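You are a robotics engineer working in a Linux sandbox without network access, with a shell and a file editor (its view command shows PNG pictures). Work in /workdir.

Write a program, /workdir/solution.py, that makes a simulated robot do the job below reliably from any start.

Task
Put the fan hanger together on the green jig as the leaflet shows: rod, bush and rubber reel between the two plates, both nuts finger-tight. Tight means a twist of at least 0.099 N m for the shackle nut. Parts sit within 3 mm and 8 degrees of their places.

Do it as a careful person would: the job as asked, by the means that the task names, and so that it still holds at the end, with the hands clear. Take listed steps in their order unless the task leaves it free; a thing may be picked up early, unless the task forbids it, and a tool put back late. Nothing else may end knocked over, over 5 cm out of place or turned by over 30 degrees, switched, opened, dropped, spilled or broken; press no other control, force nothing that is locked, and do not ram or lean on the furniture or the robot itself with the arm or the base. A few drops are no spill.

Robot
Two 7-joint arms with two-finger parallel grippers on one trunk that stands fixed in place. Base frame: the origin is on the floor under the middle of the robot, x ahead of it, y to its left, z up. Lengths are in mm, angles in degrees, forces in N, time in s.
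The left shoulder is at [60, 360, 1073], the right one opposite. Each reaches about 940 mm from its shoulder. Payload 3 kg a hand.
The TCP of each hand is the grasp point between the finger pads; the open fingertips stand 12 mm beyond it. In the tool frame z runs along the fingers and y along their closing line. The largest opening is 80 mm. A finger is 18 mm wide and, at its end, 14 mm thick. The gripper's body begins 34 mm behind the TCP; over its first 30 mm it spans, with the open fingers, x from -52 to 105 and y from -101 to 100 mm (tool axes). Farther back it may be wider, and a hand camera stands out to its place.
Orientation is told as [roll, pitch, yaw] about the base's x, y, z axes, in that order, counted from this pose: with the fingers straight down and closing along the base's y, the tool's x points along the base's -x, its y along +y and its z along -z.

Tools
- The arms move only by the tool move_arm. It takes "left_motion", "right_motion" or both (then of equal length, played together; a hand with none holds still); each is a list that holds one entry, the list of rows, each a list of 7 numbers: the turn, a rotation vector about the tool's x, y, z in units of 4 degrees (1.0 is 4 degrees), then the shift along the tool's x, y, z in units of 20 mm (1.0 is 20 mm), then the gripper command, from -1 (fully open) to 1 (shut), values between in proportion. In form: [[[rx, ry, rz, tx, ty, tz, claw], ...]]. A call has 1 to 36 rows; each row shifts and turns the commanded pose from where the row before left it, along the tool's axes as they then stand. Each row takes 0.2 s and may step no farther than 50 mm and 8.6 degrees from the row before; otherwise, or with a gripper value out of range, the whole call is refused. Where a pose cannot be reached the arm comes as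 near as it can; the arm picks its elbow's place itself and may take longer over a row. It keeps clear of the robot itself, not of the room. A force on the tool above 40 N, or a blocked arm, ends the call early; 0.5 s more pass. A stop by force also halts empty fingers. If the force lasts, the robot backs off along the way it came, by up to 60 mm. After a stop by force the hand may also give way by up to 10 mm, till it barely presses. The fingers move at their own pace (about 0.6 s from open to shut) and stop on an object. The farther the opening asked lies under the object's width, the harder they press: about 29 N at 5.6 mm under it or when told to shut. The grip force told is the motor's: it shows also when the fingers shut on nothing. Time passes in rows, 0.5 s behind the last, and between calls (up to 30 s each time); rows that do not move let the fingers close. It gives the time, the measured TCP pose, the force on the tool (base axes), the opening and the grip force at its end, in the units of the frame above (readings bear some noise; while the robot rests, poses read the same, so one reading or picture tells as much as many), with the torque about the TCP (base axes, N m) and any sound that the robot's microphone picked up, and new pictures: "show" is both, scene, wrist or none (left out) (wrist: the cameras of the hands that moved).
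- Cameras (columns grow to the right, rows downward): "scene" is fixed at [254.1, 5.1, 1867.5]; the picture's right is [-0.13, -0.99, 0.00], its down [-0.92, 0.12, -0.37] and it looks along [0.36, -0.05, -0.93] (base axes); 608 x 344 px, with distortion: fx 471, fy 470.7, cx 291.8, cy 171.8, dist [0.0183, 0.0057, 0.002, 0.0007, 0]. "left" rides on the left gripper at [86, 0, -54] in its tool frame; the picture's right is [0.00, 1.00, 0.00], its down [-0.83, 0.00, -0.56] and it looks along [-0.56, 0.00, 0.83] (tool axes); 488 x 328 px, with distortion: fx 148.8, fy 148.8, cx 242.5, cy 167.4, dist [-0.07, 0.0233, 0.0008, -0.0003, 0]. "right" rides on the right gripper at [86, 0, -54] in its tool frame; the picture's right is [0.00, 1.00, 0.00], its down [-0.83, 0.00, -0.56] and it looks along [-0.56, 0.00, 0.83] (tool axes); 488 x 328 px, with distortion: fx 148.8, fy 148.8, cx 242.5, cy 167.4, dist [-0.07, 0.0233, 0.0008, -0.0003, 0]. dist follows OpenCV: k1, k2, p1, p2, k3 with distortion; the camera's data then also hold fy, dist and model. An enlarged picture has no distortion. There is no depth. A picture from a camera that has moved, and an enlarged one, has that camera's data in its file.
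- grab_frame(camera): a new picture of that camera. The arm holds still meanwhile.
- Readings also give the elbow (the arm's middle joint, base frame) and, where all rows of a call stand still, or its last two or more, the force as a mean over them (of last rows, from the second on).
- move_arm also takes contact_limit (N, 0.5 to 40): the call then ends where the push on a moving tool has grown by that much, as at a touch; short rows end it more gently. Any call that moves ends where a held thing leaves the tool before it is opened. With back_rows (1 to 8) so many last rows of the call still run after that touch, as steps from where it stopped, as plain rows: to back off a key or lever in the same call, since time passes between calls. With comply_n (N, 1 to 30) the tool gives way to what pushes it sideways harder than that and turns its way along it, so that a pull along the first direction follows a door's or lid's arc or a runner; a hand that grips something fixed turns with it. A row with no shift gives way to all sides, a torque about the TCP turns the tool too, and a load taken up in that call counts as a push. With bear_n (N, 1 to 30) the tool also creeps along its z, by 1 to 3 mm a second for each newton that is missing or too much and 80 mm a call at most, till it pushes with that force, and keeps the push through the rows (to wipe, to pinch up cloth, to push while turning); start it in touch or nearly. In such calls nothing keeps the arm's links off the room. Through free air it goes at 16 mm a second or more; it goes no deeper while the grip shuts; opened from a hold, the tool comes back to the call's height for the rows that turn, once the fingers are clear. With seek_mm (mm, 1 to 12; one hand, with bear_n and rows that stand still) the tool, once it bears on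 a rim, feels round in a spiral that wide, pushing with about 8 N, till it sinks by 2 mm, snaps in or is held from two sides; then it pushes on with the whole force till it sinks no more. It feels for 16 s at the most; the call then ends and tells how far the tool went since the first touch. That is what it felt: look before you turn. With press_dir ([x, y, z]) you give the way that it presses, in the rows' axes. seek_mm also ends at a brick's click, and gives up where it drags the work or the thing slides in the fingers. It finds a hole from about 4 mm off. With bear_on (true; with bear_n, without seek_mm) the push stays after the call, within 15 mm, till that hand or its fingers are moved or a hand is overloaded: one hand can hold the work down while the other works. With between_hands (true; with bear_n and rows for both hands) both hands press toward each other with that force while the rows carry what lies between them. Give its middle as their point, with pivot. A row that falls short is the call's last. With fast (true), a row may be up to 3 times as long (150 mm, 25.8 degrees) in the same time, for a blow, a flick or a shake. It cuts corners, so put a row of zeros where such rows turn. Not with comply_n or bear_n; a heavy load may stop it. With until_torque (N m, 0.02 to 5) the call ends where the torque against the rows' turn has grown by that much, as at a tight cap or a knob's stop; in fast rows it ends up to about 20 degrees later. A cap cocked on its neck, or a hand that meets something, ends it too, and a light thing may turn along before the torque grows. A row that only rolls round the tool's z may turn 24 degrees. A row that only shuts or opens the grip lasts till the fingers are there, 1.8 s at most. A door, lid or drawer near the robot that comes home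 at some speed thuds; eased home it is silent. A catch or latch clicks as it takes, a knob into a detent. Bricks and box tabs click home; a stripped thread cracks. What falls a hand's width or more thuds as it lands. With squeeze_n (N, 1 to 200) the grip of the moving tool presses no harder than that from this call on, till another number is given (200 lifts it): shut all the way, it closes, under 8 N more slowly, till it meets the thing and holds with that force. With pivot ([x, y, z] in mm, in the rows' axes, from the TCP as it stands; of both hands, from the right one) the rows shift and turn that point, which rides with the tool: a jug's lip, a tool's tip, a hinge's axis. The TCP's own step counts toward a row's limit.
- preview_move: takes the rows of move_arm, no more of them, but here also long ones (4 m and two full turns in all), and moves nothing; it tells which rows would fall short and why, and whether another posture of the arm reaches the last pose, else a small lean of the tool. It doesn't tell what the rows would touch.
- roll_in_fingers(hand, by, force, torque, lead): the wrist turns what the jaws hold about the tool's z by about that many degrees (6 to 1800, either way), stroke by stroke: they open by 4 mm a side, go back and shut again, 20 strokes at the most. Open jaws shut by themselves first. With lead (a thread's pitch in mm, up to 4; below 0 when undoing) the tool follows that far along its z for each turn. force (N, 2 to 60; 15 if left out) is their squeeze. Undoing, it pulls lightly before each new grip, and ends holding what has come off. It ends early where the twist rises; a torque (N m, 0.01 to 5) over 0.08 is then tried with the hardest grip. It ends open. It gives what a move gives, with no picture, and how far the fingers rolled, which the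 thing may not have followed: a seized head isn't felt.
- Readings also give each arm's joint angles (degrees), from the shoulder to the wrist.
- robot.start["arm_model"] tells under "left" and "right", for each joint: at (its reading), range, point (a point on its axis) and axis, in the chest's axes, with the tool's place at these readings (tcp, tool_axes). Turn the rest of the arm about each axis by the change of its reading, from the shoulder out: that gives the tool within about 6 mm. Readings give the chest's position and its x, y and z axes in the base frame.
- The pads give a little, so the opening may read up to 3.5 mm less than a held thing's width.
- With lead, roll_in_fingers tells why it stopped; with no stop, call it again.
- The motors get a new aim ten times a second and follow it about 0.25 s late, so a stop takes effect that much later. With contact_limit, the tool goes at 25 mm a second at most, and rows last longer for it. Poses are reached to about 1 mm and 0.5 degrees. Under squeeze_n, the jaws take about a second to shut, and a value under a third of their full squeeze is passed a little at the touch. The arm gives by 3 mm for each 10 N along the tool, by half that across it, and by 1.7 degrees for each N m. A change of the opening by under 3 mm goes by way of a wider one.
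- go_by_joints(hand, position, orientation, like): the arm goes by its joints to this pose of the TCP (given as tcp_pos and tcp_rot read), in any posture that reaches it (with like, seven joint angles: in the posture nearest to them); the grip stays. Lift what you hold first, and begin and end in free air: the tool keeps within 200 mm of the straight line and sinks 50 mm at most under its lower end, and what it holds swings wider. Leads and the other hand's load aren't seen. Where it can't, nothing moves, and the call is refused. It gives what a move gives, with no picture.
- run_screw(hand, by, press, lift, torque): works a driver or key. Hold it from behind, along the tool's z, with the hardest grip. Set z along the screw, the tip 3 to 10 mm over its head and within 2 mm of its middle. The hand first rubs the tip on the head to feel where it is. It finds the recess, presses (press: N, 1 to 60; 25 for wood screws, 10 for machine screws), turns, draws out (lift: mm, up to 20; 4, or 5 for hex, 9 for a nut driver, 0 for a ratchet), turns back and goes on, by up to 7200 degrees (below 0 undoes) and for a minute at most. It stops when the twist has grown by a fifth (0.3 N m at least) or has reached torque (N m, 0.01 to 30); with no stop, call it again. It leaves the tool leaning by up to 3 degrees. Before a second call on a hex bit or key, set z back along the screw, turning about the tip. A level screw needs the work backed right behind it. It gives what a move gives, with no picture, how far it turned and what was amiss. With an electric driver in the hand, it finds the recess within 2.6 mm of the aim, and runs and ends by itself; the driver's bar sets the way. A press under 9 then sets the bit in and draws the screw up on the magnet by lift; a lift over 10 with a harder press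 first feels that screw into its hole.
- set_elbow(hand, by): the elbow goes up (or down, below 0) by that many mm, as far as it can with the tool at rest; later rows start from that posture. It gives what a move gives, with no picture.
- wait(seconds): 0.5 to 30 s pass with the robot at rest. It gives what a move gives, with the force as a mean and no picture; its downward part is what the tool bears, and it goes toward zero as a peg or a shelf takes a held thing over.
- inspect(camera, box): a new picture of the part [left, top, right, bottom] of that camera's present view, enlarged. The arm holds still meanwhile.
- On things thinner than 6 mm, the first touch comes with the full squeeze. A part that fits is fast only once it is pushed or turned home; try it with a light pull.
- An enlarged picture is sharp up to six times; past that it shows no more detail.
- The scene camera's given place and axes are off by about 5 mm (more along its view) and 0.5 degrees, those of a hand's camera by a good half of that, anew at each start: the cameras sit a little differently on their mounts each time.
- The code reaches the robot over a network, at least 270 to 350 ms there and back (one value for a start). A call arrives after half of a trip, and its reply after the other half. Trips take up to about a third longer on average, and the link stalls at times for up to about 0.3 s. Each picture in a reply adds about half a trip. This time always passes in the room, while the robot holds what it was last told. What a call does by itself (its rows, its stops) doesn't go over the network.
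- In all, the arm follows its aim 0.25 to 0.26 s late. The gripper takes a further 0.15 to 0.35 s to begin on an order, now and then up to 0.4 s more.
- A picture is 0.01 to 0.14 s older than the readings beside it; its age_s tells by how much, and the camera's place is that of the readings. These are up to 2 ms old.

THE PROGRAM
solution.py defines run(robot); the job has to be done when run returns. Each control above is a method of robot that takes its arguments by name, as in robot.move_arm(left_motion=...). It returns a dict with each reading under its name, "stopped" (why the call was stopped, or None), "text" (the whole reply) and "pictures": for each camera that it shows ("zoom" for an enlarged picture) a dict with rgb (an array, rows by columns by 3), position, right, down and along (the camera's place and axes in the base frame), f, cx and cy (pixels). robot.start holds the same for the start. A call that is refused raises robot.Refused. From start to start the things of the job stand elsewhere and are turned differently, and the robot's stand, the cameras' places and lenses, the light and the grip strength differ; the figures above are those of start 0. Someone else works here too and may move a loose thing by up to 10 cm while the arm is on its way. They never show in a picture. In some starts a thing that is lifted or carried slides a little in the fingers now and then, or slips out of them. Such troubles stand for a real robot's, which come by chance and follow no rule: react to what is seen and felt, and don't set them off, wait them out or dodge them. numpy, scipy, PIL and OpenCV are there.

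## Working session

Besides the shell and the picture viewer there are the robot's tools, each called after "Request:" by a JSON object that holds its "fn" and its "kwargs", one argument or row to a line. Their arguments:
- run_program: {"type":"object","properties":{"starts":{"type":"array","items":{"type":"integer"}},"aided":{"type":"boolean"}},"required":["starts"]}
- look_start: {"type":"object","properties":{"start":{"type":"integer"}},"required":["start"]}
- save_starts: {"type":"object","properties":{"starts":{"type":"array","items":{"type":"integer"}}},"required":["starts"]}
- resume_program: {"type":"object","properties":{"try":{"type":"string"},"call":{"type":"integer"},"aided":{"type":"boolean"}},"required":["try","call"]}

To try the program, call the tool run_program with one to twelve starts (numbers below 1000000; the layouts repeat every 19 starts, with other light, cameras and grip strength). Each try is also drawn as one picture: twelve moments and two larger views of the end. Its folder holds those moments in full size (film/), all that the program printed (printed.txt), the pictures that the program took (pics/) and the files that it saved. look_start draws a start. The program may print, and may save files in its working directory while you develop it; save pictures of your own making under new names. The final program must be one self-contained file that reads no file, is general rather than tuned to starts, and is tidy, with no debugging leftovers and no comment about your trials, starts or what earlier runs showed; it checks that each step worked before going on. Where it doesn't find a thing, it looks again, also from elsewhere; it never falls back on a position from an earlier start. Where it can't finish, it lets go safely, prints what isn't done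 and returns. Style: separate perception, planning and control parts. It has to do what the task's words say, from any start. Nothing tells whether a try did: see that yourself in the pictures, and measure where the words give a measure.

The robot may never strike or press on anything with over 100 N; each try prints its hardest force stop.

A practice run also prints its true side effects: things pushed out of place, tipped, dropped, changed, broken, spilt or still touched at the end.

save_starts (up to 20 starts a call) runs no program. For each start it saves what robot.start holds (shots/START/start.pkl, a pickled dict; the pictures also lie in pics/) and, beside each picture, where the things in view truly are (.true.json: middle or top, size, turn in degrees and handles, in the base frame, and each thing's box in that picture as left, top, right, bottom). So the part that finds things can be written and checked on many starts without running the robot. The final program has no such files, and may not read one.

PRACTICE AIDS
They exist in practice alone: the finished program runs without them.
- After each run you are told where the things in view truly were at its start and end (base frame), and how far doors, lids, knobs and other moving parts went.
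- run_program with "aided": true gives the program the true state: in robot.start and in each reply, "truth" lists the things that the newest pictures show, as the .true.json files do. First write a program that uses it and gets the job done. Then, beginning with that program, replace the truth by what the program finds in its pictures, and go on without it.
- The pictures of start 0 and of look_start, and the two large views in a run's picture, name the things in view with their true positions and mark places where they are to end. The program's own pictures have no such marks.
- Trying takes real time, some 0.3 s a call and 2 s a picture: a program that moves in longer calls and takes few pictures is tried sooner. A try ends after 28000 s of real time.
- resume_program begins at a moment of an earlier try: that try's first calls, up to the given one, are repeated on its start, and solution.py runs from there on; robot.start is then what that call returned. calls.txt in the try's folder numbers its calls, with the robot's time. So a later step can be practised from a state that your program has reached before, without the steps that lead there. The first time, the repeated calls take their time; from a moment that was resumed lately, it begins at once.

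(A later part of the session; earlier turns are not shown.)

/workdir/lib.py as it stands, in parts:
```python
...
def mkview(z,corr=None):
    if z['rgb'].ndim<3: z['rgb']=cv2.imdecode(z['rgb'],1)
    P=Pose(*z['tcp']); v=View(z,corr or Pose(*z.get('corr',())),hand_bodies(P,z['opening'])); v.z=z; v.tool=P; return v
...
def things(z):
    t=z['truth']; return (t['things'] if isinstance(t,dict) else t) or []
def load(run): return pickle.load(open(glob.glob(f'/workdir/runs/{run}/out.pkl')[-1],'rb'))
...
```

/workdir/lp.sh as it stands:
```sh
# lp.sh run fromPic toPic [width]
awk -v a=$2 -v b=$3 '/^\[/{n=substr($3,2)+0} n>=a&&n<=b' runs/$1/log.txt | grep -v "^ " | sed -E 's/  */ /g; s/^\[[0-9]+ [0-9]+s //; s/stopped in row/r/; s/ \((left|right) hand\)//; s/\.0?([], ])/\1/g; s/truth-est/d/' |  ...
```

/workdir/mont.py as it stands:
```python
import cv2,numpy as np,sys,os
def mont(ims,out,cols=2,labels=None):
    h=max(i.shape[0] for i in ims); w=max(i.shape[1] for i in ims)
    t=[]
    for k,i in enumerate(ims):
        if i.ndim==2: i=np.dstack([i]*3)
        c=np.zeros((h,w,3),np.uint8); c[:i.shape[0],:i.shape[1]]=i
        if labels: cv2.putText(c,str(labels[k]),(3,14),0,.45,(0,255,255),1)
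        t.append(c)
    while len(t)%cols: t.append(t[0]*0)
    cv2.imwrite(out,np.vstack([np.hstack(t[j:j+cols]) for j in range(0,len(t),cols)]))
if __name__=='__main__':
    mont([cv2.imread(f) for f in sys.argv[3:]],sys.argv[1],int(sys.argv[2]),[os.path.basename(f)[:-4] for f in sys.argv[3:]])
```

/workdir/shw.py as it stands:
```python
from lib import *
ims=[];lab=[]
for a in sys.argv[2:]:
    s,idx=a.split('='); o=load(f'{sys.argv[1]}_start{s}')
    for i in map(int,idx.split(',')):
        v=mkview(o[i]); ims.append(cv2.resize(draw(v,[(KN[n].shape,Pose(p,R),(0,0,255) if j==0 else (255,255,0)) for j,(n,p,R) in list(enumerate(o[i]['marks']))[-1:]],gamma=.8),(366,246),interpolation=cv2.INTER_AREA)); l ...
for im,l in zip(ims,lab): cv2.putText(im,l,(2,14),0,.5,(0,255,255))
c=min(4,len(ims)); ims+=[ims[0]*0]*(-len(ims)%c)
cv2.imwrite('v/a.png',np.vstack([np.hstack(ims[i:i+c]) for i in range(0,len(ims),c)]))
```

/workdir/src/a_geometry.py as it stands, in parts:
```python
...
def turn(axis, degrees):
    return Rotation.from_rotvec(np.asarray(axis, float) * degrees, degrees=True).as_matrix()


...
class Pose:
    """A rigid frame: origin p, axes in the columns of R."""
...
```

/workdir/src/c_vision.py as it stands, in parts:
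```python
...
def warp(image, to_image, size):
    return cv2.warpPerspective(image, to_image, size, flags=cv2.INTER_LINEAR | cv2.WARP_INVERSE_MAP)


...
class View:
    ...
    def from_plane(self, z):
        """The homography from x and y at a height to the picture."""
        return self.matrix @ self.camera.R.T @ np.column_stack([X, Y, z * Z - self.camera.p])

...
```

View /workdir/v/a.png

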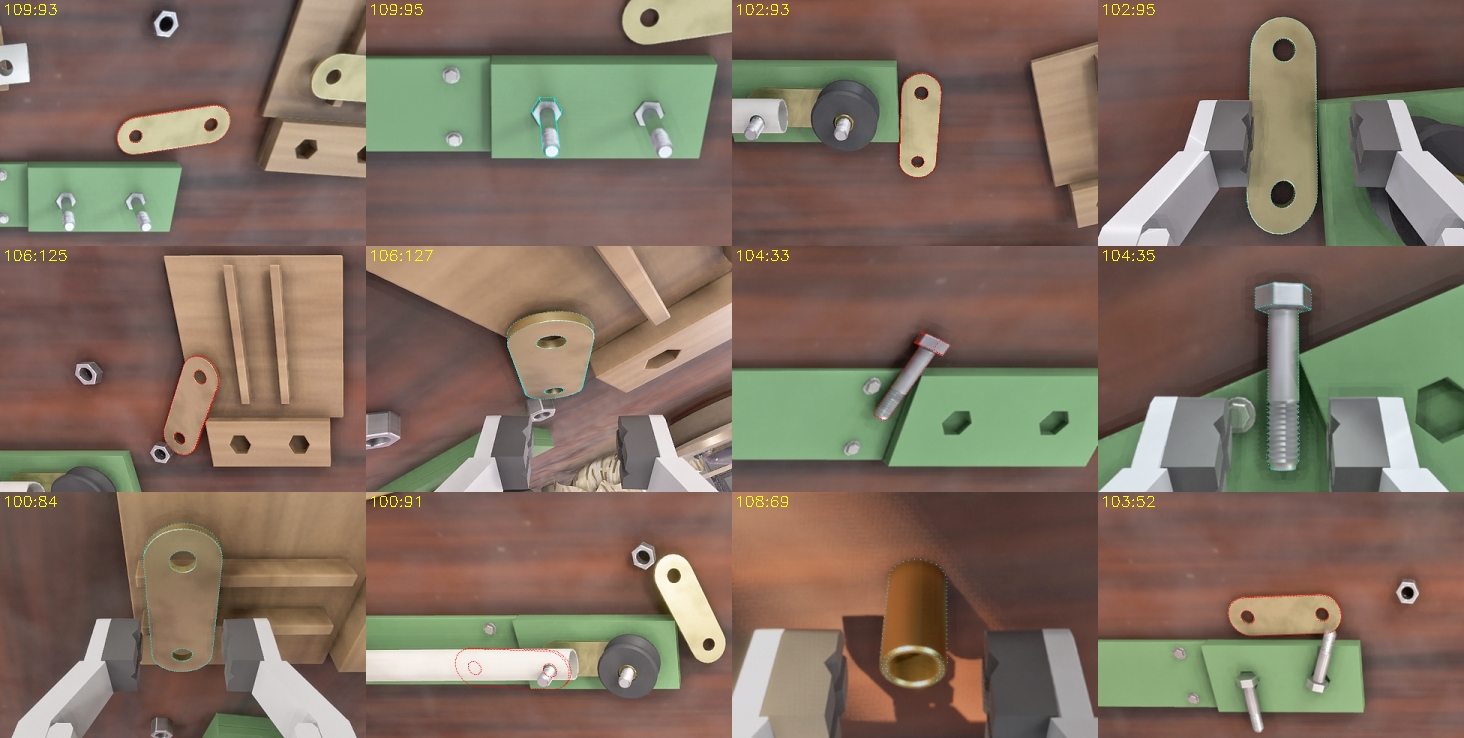

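```bash
cd /workdir && sh lp.sh 019_start103 70 82 150| grep -v "changes\|LOOK\|recog\|feel\|grip\|STEP"; echo; sh lp.sh 019_start105 129 170 150 | grep -v "changes\|LOOK\|recog.*NONE\|STEP\|feel.*] $" | head -24; echo; sh lp.sh 019_start107 137 151 150 | grep -v "changes\|LOOK\|recog\|STEP\|feel.*] $";  echo; sh lp.sh 019_start108 56 57; sh lp.sh 019_start108 69 72 | grep -v "feel\|grip"; python3 shw.py 019 103=76,78 105=130,141 107=149,151 108=57,71
```

```text
p70] plan 3.4s bolt left relay [716 56 800] cost 123 [817.9 50 825.5] yaw 0 lean -10
p71] locate bolt [785.36 49.4 815.3 ][89.9 14.3 90.4] moved [-0.21 -0.45 0 ] [0.75] d [0.5 -0.6 0.6] yaw 90 tilt 90
p71] plan 2.7s bolt left relay [716 56 800] cost 120 [817.7 49.7 825.5] yaw 0 lean -10
p72] locate bolt [785.3 49.06 815.31][89.8 14 90.6] moved [-0.06 -0.35 0.01] [0.73] d [0.6 -0.3 0.6] yaw 90 tilt 90
p72] hover [712.9 24.1 884.2] yaw -96 lean -10 o 6.7
p73] held bolt d [0.01 -0.13 0.05] [-0.38 -1.77 -0.38] [0.82] d [0.3 -0.7 -0.5] yaw -6 tilt 90
p73] let go, mouth [715.96 56.52 806.87]
p73] plan 5.7s bolt right relay [692 96 800] cost 69 [712.6 21.6 815.8] yaw 84 lean -23
p74] locate bolt [714.11 56.17 807.51][90 14.3 -4.7] moved [-1.89 0.17 -0 ] [0.68] d [0.7 0.9 -2.5] yaw -11 tilt 94
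p74] plan 1.7s bolt right relay [692 96 800] cost 68 [711.3 21.9 815.6] yaw 85 lean -20
p75] locate bolt [714.83 56.64 806.56][92.2 11 -3.8] moved [0.72 0.47 -0.95] [0.63] d [-0.2 0.4 -0.7] yaw -11 tilt 94
p75] hover [692 86.3 901.5] yaw -76 lean 67 o 6.2
p76] held bolt d [1.01 0.77 4.93] [0.27 -1.57 1.91] [0.85] d [-1.2 0.7 -5.2] yaw -116 tilt 5
p76] let go, mouth [692.44 96.48 805.66]
p76] plan 0.4s bolt left direct cost 6 [692 96 837] yaw -30 lean 0
p77] locate bolt [691.19 96.95 800 ][-0 -0 122.4] moved [-0.81 0.95 -0 ] [0.88] d [-0.2 0 -0.1] yaw -117 tilt 0
p77] plan 0.2s bolt left direct cost 2 [691.2 97 837 ] yaw -28 lean 0
p78] locate bolt [691.14 96.89 799.23][-0 -0 122.5] moved [-0.04 -0.07 -0.77] [0.8] d [-0.1 0.1 0.6] yaw -117 tilt 0
p78] hover [790.6 100.4 903.8] yaw -60 lean -0 o 7.2
p79] held bolt d [-0.04 0.06 0.16] [0.3 0.22 0.33] [0.81] d [0.3 -0.1 1.2] yaw -150 tilt 0
p80] jig [789.56 48.69 800 ][-0 0 -90]
p81] held bolt d [0.01 -0.36 0.38] [0.12 0.13 0.23] [0.69] d [0.3 -0.7 0.1] yaw -150 tilt 1
p82] held NONE d [0.1 0.3 8.6] yaw -151 tilt 1

p129] locate nut [721.81 142.93 800 ][-0 0 92.4] moved [-0.1 -0.08 -0 ] [0.96] d [0.2 0.1 -0.5] yaw 62 tilt 0
p129] plan 0.1s nut left direct cost 8 [721.8 142.9 813 ] yaw -88 lean 0
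p130] locate nut NONE [721.81 142.93 800 ][-0 0 92.4] [([629, 120, 804], 82, 0), ([740, 50, 844], 78, 1)]
p130] SETBACK the nut is not where it was seen
p141] recognize 4s nut [740 -2 847] [756.67 2.27 814.37][61.6 -3.7 91.7] tilt 62 [0.96, 0.74] d [-20.6 47.7 27.5] yaw 78 tilt 1
p141] plan 1.5s nut left relay [628 80 800] cost 249 [760.6 2.3 824.4] yaw -180 lean 0
p142] locate nut NONE [756.67 2.27 814.37][61.6 -3.7 91.7] [([629, 120, 804], 82, 0), ([740, 50, 844], 78, 1)]
p142] SETBACK the nut is not where it was seen
p153] recognize 4s nut [688 3 825] [668.51 -5.3 805.45][76 23.7 87 ] tilt 77 [0.49, 0.55] d [67.1 55.1 37.6] yaw 78 tilt 1
p153] plan 4.0s nut left relay [620 72 800] cost 106 [672.9 -5.1 815.7] yaw -177 lean 0
p154] locate nut NONE [668.51 -5.3 805.45][76 23.7 87 ] [([629, 120, 804], 82, 0), ([740, 50, 844], 78, 1)]
p154] SETBACK the nut is not where it was seen
p164] recognize 4s nut [628 116 810] [629.63 119.89 799 ][-0.3 -0.1 51.9] tilt 0 [0.82, 0.9] d [-0.6 0.1 0.5] yaw 82 tilt 0
p164] plan 0.2s nut left direct cost 10 [629.6 119.9 812.7] yaw -8 lean 0
p165] locate nut [629.07 119.82 799 ][0.1 0.3 172 ] moved [-0.56 -0.07 0 ] [0.97] d [-0 0.2 0.5] yaw 82 tilt 0
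p165] plan 0.2s nut left direct cost 8 [629 119.8 812.7] yaw -8 lean 0
p166] locate nut [629.41 119.76 799.08][0 2.7 172 ] moved [0.34 -0.06 0.09] [0.89] d [-0.2 0.2 0.4] yaw 82 tilt 0
p166] grip 0 12.4 33.8 jump [0 0.1 -0.1] F [0.6 0.4 0.1]
p166] DROP nut 13 15
p166] let go, mouth [739.01 -3.1 867.39]
p166] grip 26 26.1 0 jump [0 0 0] F [0.3 -0.1 0.4]
p166] SETBACK the nut is not in the fingers

p137] locate nut [691.11 -54.91 800 ][ 0 0 -179.9] moved [0.65 0.25 -0 ] [0.95] d [-0.1 -0.1 -0.5] yaw 90 tilt 0
p137] plan 0.1s nut left direct cost 14 [690.4 -54.9 814.4] yaw 0 lean -10
p138] locate nut [691.17 -54.98 799.44][ 0 0 -179.3] moved [0.07 -0.07 -0.56] [0.82] d [-0.2 -0 0.1] yaw 90 tilt 0
p138] grip 0 12.9 20.4 jump [0.1 -0.1 -0.2] F [0.2 -0.2 0.3]
p138] DROP nut 2 14
p138] let go, mouth [713.65 -54.06 866.24]
p138] grip 26 26 0.1 jump [0 0 0] F [0.1 -0.1 -0.3]
p138] SETBACK the nut is not in the fingers
p149] plan 1.2s nut left direct cost 104 [698.5 -56.1 815.7] yaw -194 lean 38
p150] locate nut [700.5 -56.68 799.44][0.3 -0 -14.3] moved [-0.41 0.02 -0 ] [0.97] d [0.5 0.7 0.1] yaw 76 tilt 0
p150] plan 0.8s nut left direct cost 87 [698.1 -56.1 815.7] yaw -194 lean 38
p151] locate nut [700.48 -56.72 799.4 ][0.2 0.3 -14.3] moved [-0.02 -0.04 -0.04] [0.94] d [0.5 0.7 0.1] yaw 76 tilt 0
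p151] feel [697.8 -55.6 820.4] yaw -195 lean 38 err [-0.4 0.5 4.7] F [-0.8 -0.3 0.4] TOUCH
p151] feel [697.6 -60.2 819.8] yaw -194 lean 38 err [0.1 -1.3 4.1] F [-1.1 0.2 0.4] TOUCH
p151] feel [699.1 -53.3 821.2] yaw -194 lean 38 err [0.2 -0 5.5] F [-1.1 -0.1 1.3] TOUCH
p151] SETBACK the fingers met something beside the nut

p56] locate bush [612.37 -170.33 804.5 ][0 0 93.5] moved [0.59 2.04 -0 ] [0.7] d [-0.4 -2.7 -5 ] yaw -84 tilt 0
p56] plan 1.8s bush left direct cost 12 [612.4 -170.3 819.5] yaw -86 lean 0
p56] feel [612.2 -169.9 835 ] yaw -86 lean -0 err [-0.2 0.4 -0.5] F [0 0 0] 
p57] locate bush NONE [612.37 -170.33 804.5 ][0 0 93.5] [([612, -173, 810], -84, 0)]
p57] SETBACK the bush is not where it was seen
p57] LOOK FOR bush [613 -170 825] [612 -170 815] [690 150 816]
p69] locate bush [612.18 -172.75 799.13][-0.9 1.7 171.8] moved [-0.67 -0.25 1.74] [0.68] d [0.2 -0.1 0.4] yaw -84 tilt 0
p69] DROP bush 15 15
p69] let go, mouth [691.21 148.81 867.42]
p69] SETBACK the bush is not in the fingers
p69] LOOK FOR bush [691 149 825] [612 -173 810] [690 150 816]
p70] changes [637 36] [728 -28] [541 293]
```

View /workdir/v/a.png

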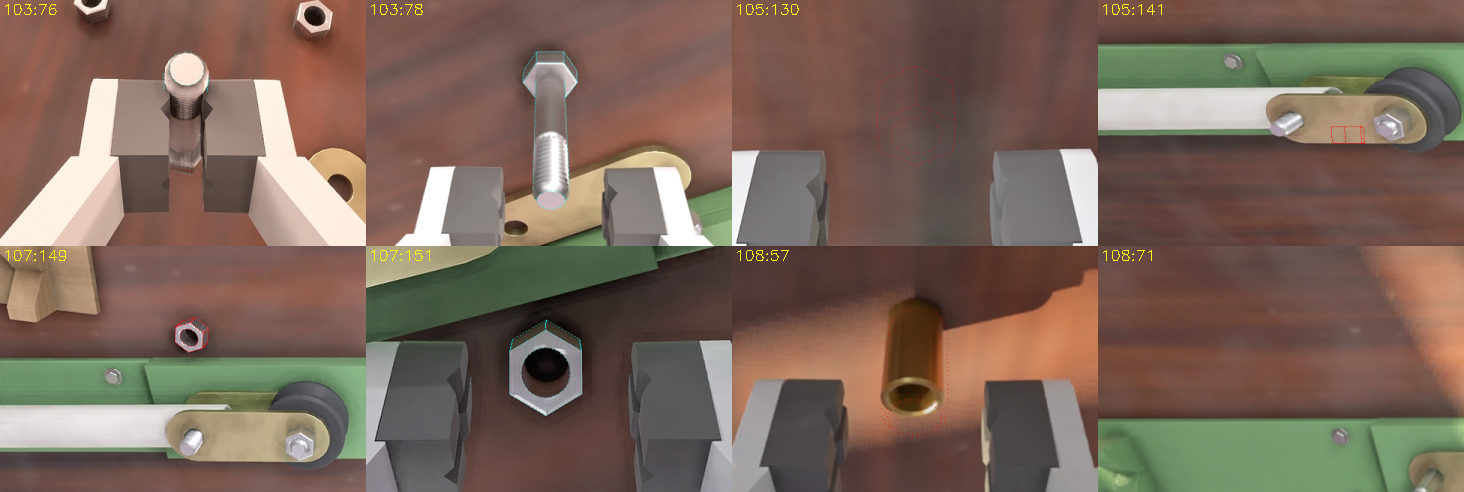

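```bash
cd /workdir && cat > t22.py <<'E'
from lib import *
o=load('019_start106')
for x in things(o[125])+things(o[97]):
    if 'wooden' in x['name']: print({k:v for k,v in x.items() if k!='box'})
def ortho(v,P,z,hx,hy,k=3):
    A=np.array([[1/k,0,-hx],[0,-1/k,hy],[0,0,1]]); M=np.eye(3); M[:2,:2]=P.R[:2,:2]; M[:2,2]=P.p[:2]
    im=warp(v.rgb,v.from_plane(z)@M@A,(int(2*hx*k),int(2*hy*k)))[...,::-1].astype(np.uint8).copy()
    for x in range(-120,121,10):
        for y in range(-120,121,10): cv2.circle(im,(int((x+hx)*k),int((hy-y)*k)),1 if x%50 or y%50 else 3,(255,255,0),-1)
    return im
B=Pose([705,295,800],turn(Z,-90)); R=Pose([690,-36,800],turn(Z,-62))
top=np.hstack([ortho(mkview(o[i]),B,z,60,80) for i,z in ((125,806),(122,806),(125,816),(122,816))])
o=load('019_start107'); R=Pose([660,-196,800],turn(Z,-97))
idx=[i for i in range(85,96) if o[i]['f']<900]; print([(i,round(o[i]['f'])) for i in idx])
bot=np.hstack([ortho(mkview(o[i]),R,z,120,35) for i,z in ((95,806),(95,824))])
cv2.imwrite('v/a.png',np.vstack([top,bot]))
E
python3 t22.py
```

```text
{'name': 'wooden parts board', 'centre': [705.0, 295.0, 808.0], 'size': [110.0, 131.0, 16.0], 'yaw': -90.0, 'tilt': 0, 'foot_top_z': [800.0, 816.0]}
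{'name': 'wooden rod rest', 'centre': [684.0, -37.0, 812.0], 'size': [200.0, 38.0, 24.0], 'yaw': -65.0, 'tilt': 0, 'foot_top_z': [800.0, 824.0]}
{'name': 'wooden parts board', 'centre': [705.0, 295.0, 808.0], 'size': [110.0, 131.0, 16.0], 'yaw': -90.0, 'tilt': 0, 'foot_top_z': [800.0, 816.0]}
[(85, 600), (86, 765), (87, 329), (88, 272), (89, 285), (90, 277), (91, 233), (92, 229), (93, 268), (94, 230), (95, 277)]
```

View /workdir/v/a.png

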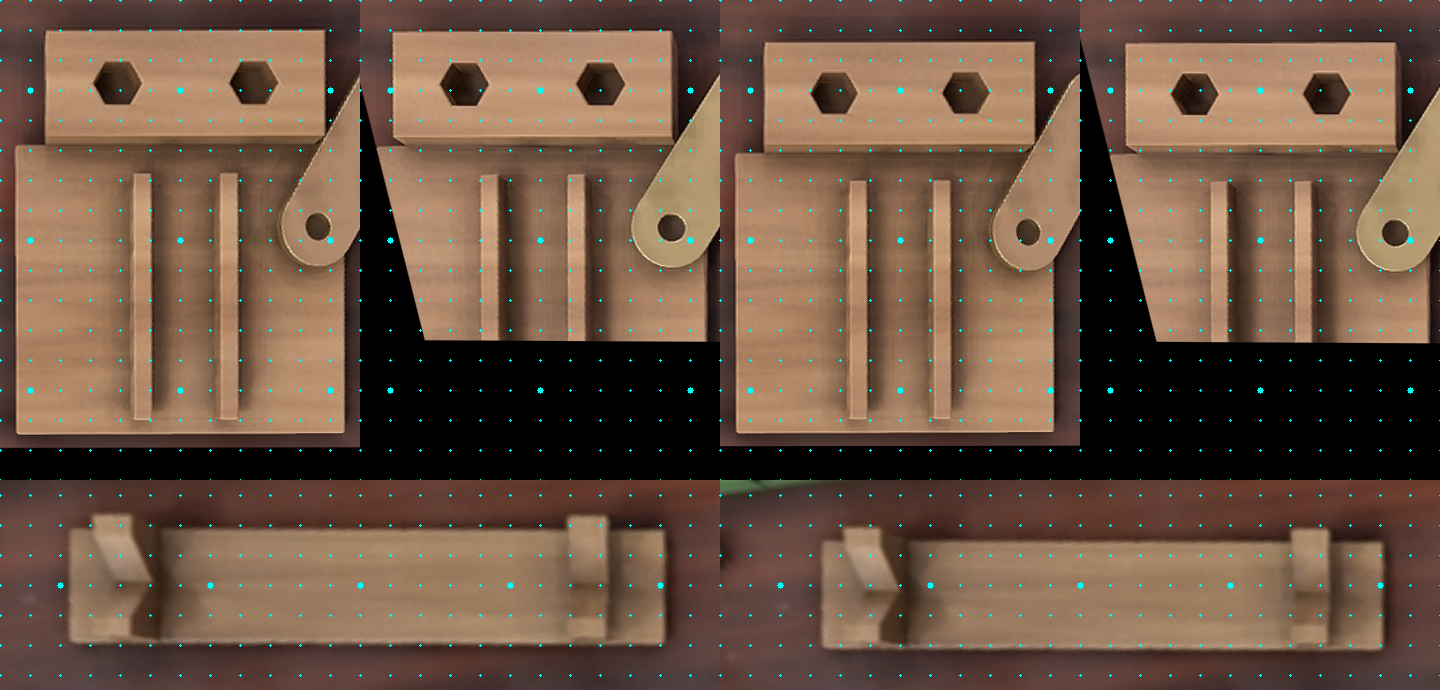

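```bash
cd /workdir && ls && wc -l src/*.py && cat src/a_geometry.py src/b_parts.py
```

```text
cal13.pkl
cfg.py
dbg.py
drop.py
e1.py
e2.py
e3.py
e4.py
e5.py
e6.py
e7.py
e8.py
ed.py
exp_arm.py
exp_base.py
jigs.pkl
layouts.pkl
lg.sh
lib.py
lp.sh
mk.sh
mont.py
old
pics
runs
shots
show.py
shw.py
solution.py
src
start0
t1.py
t10.py
t11.py
t12.py
t13.py
t14.py
t15.py
t16.py
t17.py
t18.py
t19.py
t2.py
t20.py
t21.py
t22.py
t3.py
t4.py
t5.py
t6.py
t7.py
t8.py
t9.py
v
  167 src/a_geometry.py
  199 src/b_parts.py
  215 src/c_vision.py
  301 src/d_finding.py
  319 src/e_planning.py
  567 src/f_control.py
 1768 total
"""Puts the fan hanger together on the green jig, in the order of the leaflet.

The file has four parts: geometry, perception, planning and control.
Lengths are in mm, angles in degrees and forces in N, all in the robot's base frame.
"""
import itertools
from dataclasses import dataclass

import cv2
import numpy as np
from scipy import ndimage
from scipy.spatial import KDTree
from scipy.spatial.transform import Rotation

# ======================================================================================
# Geometry: poses and the shapes of the parts
# ======================================================================================

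X, Y, Z = np.eye(3)


def unit(v):
    return v / np.maximum(np.linalg.norm(v, axis=-1, keepdims=True), 1e-12)


def turn(axis, degrees):
    return Rotation.from_rotvec(np.asarray(axis, float) * degrees, degrees=True).as_matrix()


def turn_vector(matrix):
    return Rotation.from_matrix(matrix).as_rotvec(degrees=True)


def wrap(angle, period=360.0):
    return (angle + period / 2) % period - period / 2


def heading(v):
    return float(np.degrees(np.arctan2(v[1], v[0])))


def angle_between(a, b):
    return float(np.degrees(np.arccos(np.clip(unit(a) @ unit(b), -1, 1))))


def flat_distance(a, b):
    return float(np.hypot(a[0] - b[0], a[1] - b[1]))


class Pose:
    """A rigid frame: origin p, axes in the columns of R."""

    def __init__(self, p=(0, 0, 0), R=np.eye(3)):
        self.p, self.R = np.array(p, float), np.array(R, float)

    def __matmul__(self, other):
        return Pose(self.p + self.R @ other.p, self.R @ other.R)

    def __call__(self, points):
        return np.asarray(points, float) @ self.R.T + self.p

    def inverse(self):
        return Pose(-self.R.T @ self.p, self.R.T)

    def shifted(self, by):
        return Pose(self.p + by, self.R)

    def spun(self, degrees):
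        return self @ Pose(R=turn(Z, degrees))

    def nudged(self, step):
        """Shifted by step[:3] and turned by step[3:], both in its own axes."""
        return self @ Pose(step[:3], turn(step[3:], 1))


def ring(radius, z, count=32):
    a = np.arange(count) * 2 * np.pi / count
    return np.c_[radius * np.cos(a), radius * np.sin(a), np.full(count, float(z))]


def hexagon(across_flats, z):
    return ring(across_flats / np.sqrt(3), z, 6)


def rectangle(x0, x1, y0, y1, z):
    return np.array([[x0, y0, z], [x1, y0, z], [x1, y1, z], [x0, y1, z]], float)


def lattice(x0, x1, y0, y1, z0, z1, spacing):
    """Points that fill a box."""
    spans = [np.linspace(a, b, int(np.ceil((b - a) / spacing)) + 1)
             for a, b in ((x0, x1), (y0, y1), (z0, z1))]
    return np.stack(np.meshgrid(*spans), -1).reshape(-1, 3)


class Solid:
    """A convex body between two outlines; a rounded one has no creases on its side."""

    def __init__(self, bottom, top, rounded=False, capped=(True, True)):
        self.corners = np.vstack([bottom, top])
        middle = self.corners.mean(0)
        after = np.roll(np.arange(len(bottom)), -1)
        cap = unit(np.cross(bottom - bottom.mean(0), bottom[after] - bottom.mean(0)).sum(0))
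        anchors = np.vstack([bottom, bottom[0], top[0]])
        normals = np.vstack([unit(np.cross(bottom[after] - bottom, top - bottom)), cap, cap])
        normals *= np.sign(((anchors - middle) * normals).sum(1))[:, None]
        self.normals, self.offsets = normals, (normals * anchors).sum(1)
        self.edges = []
        for i, j in enumerate(after):
            self.edges.append((bottom[j], top[j], normals[i], normals[j], rounded))
            for outline, normal, shown in zip((bottom, top), normals[-2:], capped):
                if shown:
                    self.edges.append((outline[i], outline[j], normals[i], normal, False))

    def hides(self, eye, points, margin):
        """For each point, whether the line of sight runs through the body grown by margin."""
        room = self.offsets + margin - self.normals @ eye
        rate = (points - eye) @ self.normals.T + 1e-12
        crossing = room / rate
        enter = np.where(rate < 0, crossing, 0).max(1)
        leave = np.where(rate > 0, crossing, 1).min(1)
        return np.maximum(enter, 0) < np.minimum(leave, 1)


def box(x0, x1, y0, y1, z0, z1, **options):
    return Solid(rectangle(x0, x1, y0, y1, z0), rectangle(x0, x1, y0, y1, z1), **options)


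def cylinder(radius, z0, z1, **options):
    return Solid(ring(radius, z0), ring(radius, z1), rounded=True, **options)


class Shape:
    """Convex bodies and the rims of holes in them, with points spread along all edges.

    Rough bodies only take up room: their edges are not looked for.
    """

    def __init__(self, solids, rims=(), spacing=1.0, rough=()):
        self.solids = [*solids, *rough]
        edges = [edge for solid in solids for edge in solid.edges]
        for outline, normal in rims:
            edges += [(a, b, normal, normal, False)
                      for a, b in zip(outline, np.roll(outline, -1, 0))]
        rows = []
        for a, b, face, other_face, rounded in edges:
            length = np.linalg.norm(b - a)
            count = max(1, round(length / spacing))
            rows += [(a + (b - a) * (k + 0.5) / count, (b - a) / length, face, other_face,
                      rounded, length / count) for k in range(count)]
        (self.points, self.tangents, self.faces, self.other_faces,
         self.rounded, self.lengths) = map(np.array, zip(*rows))
        self.corners = np.vstack([solid.corners for solid in self.solids])
        self.low, self.high = self.corners.min(0), self.corners.max(0)

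    def hides(self, pose, eye, points, margin=0.0):
        to_local = pose.inverse()
        eye, points = to_local(eye), to_local(points)
        return np.any([solid.hides(eye, points, margin) for solid in self.solids], axis=0)

    def seen_from(self, eye):
        """Indices of the edge points that show from an eye given in the shape's frame."""
        sight = eye - self.points
        first = (sight * self.faces).sum(1) > 0
        second = (sight * self.other_faces).sum(1) > 0
        index = np.flatnonzero(np.where(self.rounded, first != second, first | second))
        return index[~self.hides(Pose(), eye, self.points[index], -0.1)]


BENCH = 800.0            # height of the bench top
PITCH = 52.0             # between the two bolts
JIG_TOP = 11.5           # the pocket block's top over the bench
POCKET_FLOOR = 7.4
BOLT_LENGTH, HEAD_HEIGHT = 44.3, 5.3
PLATE_THICKNESS, SPACER_HEIGHT, NUT_HEIGHT = 3.0, 21.0, 9.0
ROD_RADIUS, ROD_HALF, ROD_HOLE = 10.5, 115.0, 102.0
THREAD_LEAD = 1.25
PAD = 4.0                # the middle of the finger pads along the tool's z
PLAIN_END = 4.8          # how far a nut slides onto a bolt before the thread takes it


def bore(radius, z0, z1, x=0.0):
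    return [(ring(radius, z0) + x * X, -Z), (ring(radius, z1) + x * X, Z)]


def jig_shape():
    """Origin on the bench under the inner pocket, x toward the saddle."""
    return Shape([box(-82, 28, -26, 26, 0, JIG_TOP), box(28, 198, -26, 26, 0, 4)],
                 [(hexagon(13.75, JIG_TOP) + x * X, Z) for x in (0, -PITCH)],
                 rough=[box(160, 174, -24, 24, 4, 34)])


def bolt_shape():
    """Origin under the head, z toward the tip."""
    neck = BOLT_LENGTH - 2
    return Shape([Solid(hexagon(13, 0), hexagon(13, HEAD_HEIGHT)),
                  cylinder(3.95, HEAD_HEIGHT, neck, capped=(False, False)),
                  Solid(ring(3.95, neck), ring(3, BOLT_LENGTH), True, (False, True))], spacing=0.8)


def plate_shape():
    """Origin in the middle of the underside, x through the holes."""
    a = np.linspace(-np.pi / 2, np.pi / 2, 21)
    end = np.c_[PITCH / 2 + 13 * np.cos(a), 13 * np.sin(a), 0 * a]
    outline = np.vstack([end, -end])
    return Shape([Solid(outline, outline + PLATE_THICKNESS * Z, True)],
                 [rim for x in (-PITCH / 2, PITCH / 2) for rim in bore(4.5, 0, PLATE_THICKNESS, x)])


def rod_shape():
    """Origin in the middle, x along the tube, z along its cross holes."""
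    hole = ring(4.5, 0)
    hole[:, 2] = np.sqrt(ROD_RADIUS ** 2 - hole[:, 1] ** 2)
    ends = [ring(ROD_RADIUS, x)[:, [2, 0, 1]] for x in (-ROD_HALF, ROD_HALF)]
    return Shape([Solid(*ends, True)], [(hole * [1, 1, s] + x * X, s * Z)
                                        for x in (-ROD_HOLE, ROD_HOLE) for s in (1, -1)])


def reel_shape():
    """Origin in the middle of the underside; both flanges have a chamfer outside."""
    top = SPACER_HEIGHT
    return Shape([Solid(ring(18.5, 0), ring(20, 1.5), True, (True, False)), cylinder(20, 1.5, 3.5),
                  cylinder(12, 3.5, top - 3.5, capped=(False, False)),
                  cylinder(20, top - 3.5, top - 1.5),
                  Solid(ring(20, top - 1.5), ring(18.5, top), True, (False, True))],
                 bore(6.3, 0, top))


def bush_shape():
    top = SPACER_HEIGHT
    return Shape([Solid(ring(5.5, 0), ring(6, 0.5), True, (True, False)),
                  cylinder(6, 0.5, top - 0.5, capped=(True, False)),
                  Solid(ring(6, top - 0.5), ring(5.5, top), True, (False, True))], bore(4.8, 0, top))


def nut_shape():
    return Shape([Solid(hexagon(13, 0), hexagon(13, NUT_HEIGHT))], bore(4.35, 0, NUT_HEIGHT), 0.7)


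def resting(height, tilt=0):
    return Pose((BENCH + height) * Z, turn(X, tilt))


@dataclass(frozen=True, eq=False)
class Kind:
    """A sort of part: how it looks, how it may lie and how it is held."""
    name: str
    shape: Shape
    rests: tuple              # poses that it is laid out in, the usual one first
    tilts: tuple              # how it may lie after a fall, the likeliest first
    period: int               # a turn about z that leaves it as it was
    focus: tuple              # the point to look at, and how much around it
    extent: float
    width: float              # between the pads
    holds: tuple              # points that may go between the pads
    sides: tuple = (0,)       # headings in its frame at which the hand's camera may stand
    play: float = 6.5         # between the part and each open pad
    overhang: float = -1.0    # how far the fingertips may reach under it
    settles: float = 30.0     # the tilt from which it safely falls back on its foot
    mouth: tuple = (0, 0, 0)  # the point that goes on or in first

    @property
    def opening(self):
        return self.width + 2 * self.play

    @property
    def middle(self):
        return (self.shape.low + self.shape.high) / 2

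    @property
    def radius(self):
        return np.linalg.norm(self.shape.corners - self.middle, axis=1).max()

    @property
    def long(self):
        return self.period == 180


ROUND = 15
JIG = jig_shape()
BOLT = Kind("bolt", bolt_shape(), (resting(0), resting(4.5), resting(6.5, 94)),
            (0, 94, 80, 108, 65, 45, 25), 60, (0, 0, 20), 25, 7.9, ((0, 0, 33), (0, 0, 36.5)),
            sides=(0, 15, 30, 45), settles=8)
PLATE = Kind("plate", plate_shape(), (resting(16), resting(1)),
             (0, 10, 22, 36), 180, (0, 0, 1.5), 40, 26, ((0, 0, 2.5),), play=1.8, overhang=6)
BUSH = Kind("bush", bush_shape(), (resting(0), resting(4.5), resting(6, 90)),
            (0, 90, 68, 45, 22), ROUND, (0, 0, 10), 18, 12, ((0, 0, 11), (0, 0, 15)), settles=16)
REEL = Kind("reel", reel_shape(), (resting(0), resting(4.5)),
            (0, 90, 15, 75, 30, 60, 45), ROUND, (0, 0, 10), 26, 39, ((0, 0, 10),))
ROD = Kind("rod", rod_shape(), (resting(25.7), resting(ROD_RADIUS)),
           (0, 8), 180, (-85, 0, 5), 36, 21, ((-22, 0, -1), (-40, 0, -1)),
           sides=(180,), play=5, settles=0, mouth=(-ROD_HOLE, 0, -ROD_RADIUS))
NUT = Kind("nut", nut_shape(), (resting(0), resting(4.5)),
           (0, 90, 25, 55), 60, (0, 0, 5), 14, 13, ((0, 0, 4.5),))
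KINDS = (ROD, PLATE, REEL, NUT, BUSH, BOLT)     # the easiest to tell first


@dataclass(eq=False)
class Part:
    kind: Kind
    pose: Pose
    askew: bool = False       # it may lean on something, as after a fall

    @property
    def body(self):
        return self.kind.shape, self.pose

    @property
    def middle(self):
        return self.pose(self.kind.middle)

    @property
    def tilt(self):
        return angle_between(self.pose.R[:, 2], Z)

    @property
    def upright(self):
        return self.tilt < 40

    @property
    def foot(self):
        return self.pose(self.kind.shape.corners)[:, 2].min()

    def covers(self, point, margin):
        shape, local = self.kind.shape, self.pose.inverse()(point)
        return bool(((local > shape.low - margin) & (local < shape.high + margin)).all())

    def ends_up(self):
        """The part with either end as its top, where both are alike and that end is not the lower."""
        if self.kind is BOLT:
            return [self]
        over = Part(self.kind, self.pose @ Pose(2 * self.kind.middle, turn(X, 180)), self.askew)
        return sorted((part for part in (self, over) if part.tilt < 110), key=lambda part: part.tilt)


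@dataclass(frozen=True, eq=False)
class Step:
    """A step of the leaflet. Places and heights are in the jig's frame."""
    name: str
    kind: Kind
    place: tuple              # where the part is let go
    period: int               # a turn about z that fits as well
    entry: float              # the height at which its mouth meets its guide
    guides: tuple = ()        # the steps whose parts it goes over; none for a pocket


def leaflet():
    tips = POCKET_FLOOR + BOLT_LENGTH
    lower = POCKET_FLOOR + HEAD_HEIGHT
    spacers = lower + PLATE_THICKNESS
    upper = spacers + SPACER_HEIGHT
    outer = Step("outer bolt", BOLT, (-PITCH, 0, POCKET_FLOOR), 60, JIG_TOP)
    inner = Step("inner bolt", BOLT, (0, 0, POCKET_FLOOR), 60, JIG_TOP)
    bush = Step("bush", BUSH, (-PITCH, 0, spacers), ROUND, tips, (outer,))
    return (outer, inner,
            Step("lower plate", PLATE, (-PITCH / 2, 0, lower), 180, tips, (outer, inner)),
            bush,
            Step("reel", REEL, (-PITCH, 0, spacers), ROUND, upper, (bush,)),
            Step("rod", ROD, (ROD_HOLE, 0, spacers + ROD_RADIUS), 360, tips, (inner,)),
            Step("upper plate", PLATE, (-PITCH / 2, 0, upper), 180, tips, (outer, inner)),
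            Step("outer nut", NUT, (-PITCH, 0, tips - PLAIN_END), ROUND, tips, (outer,)),
            Step("inner nut", NUT, (0, 0, tips - PLAIN_END), ROUND, tips, (inner,)))


STEPS = leaflet()
NUT_SEAT = POCKET_FLOOR + HEAD_HEIGHT + 2 * PLATE_THICKNESS + SPACER_HEIGHT
```

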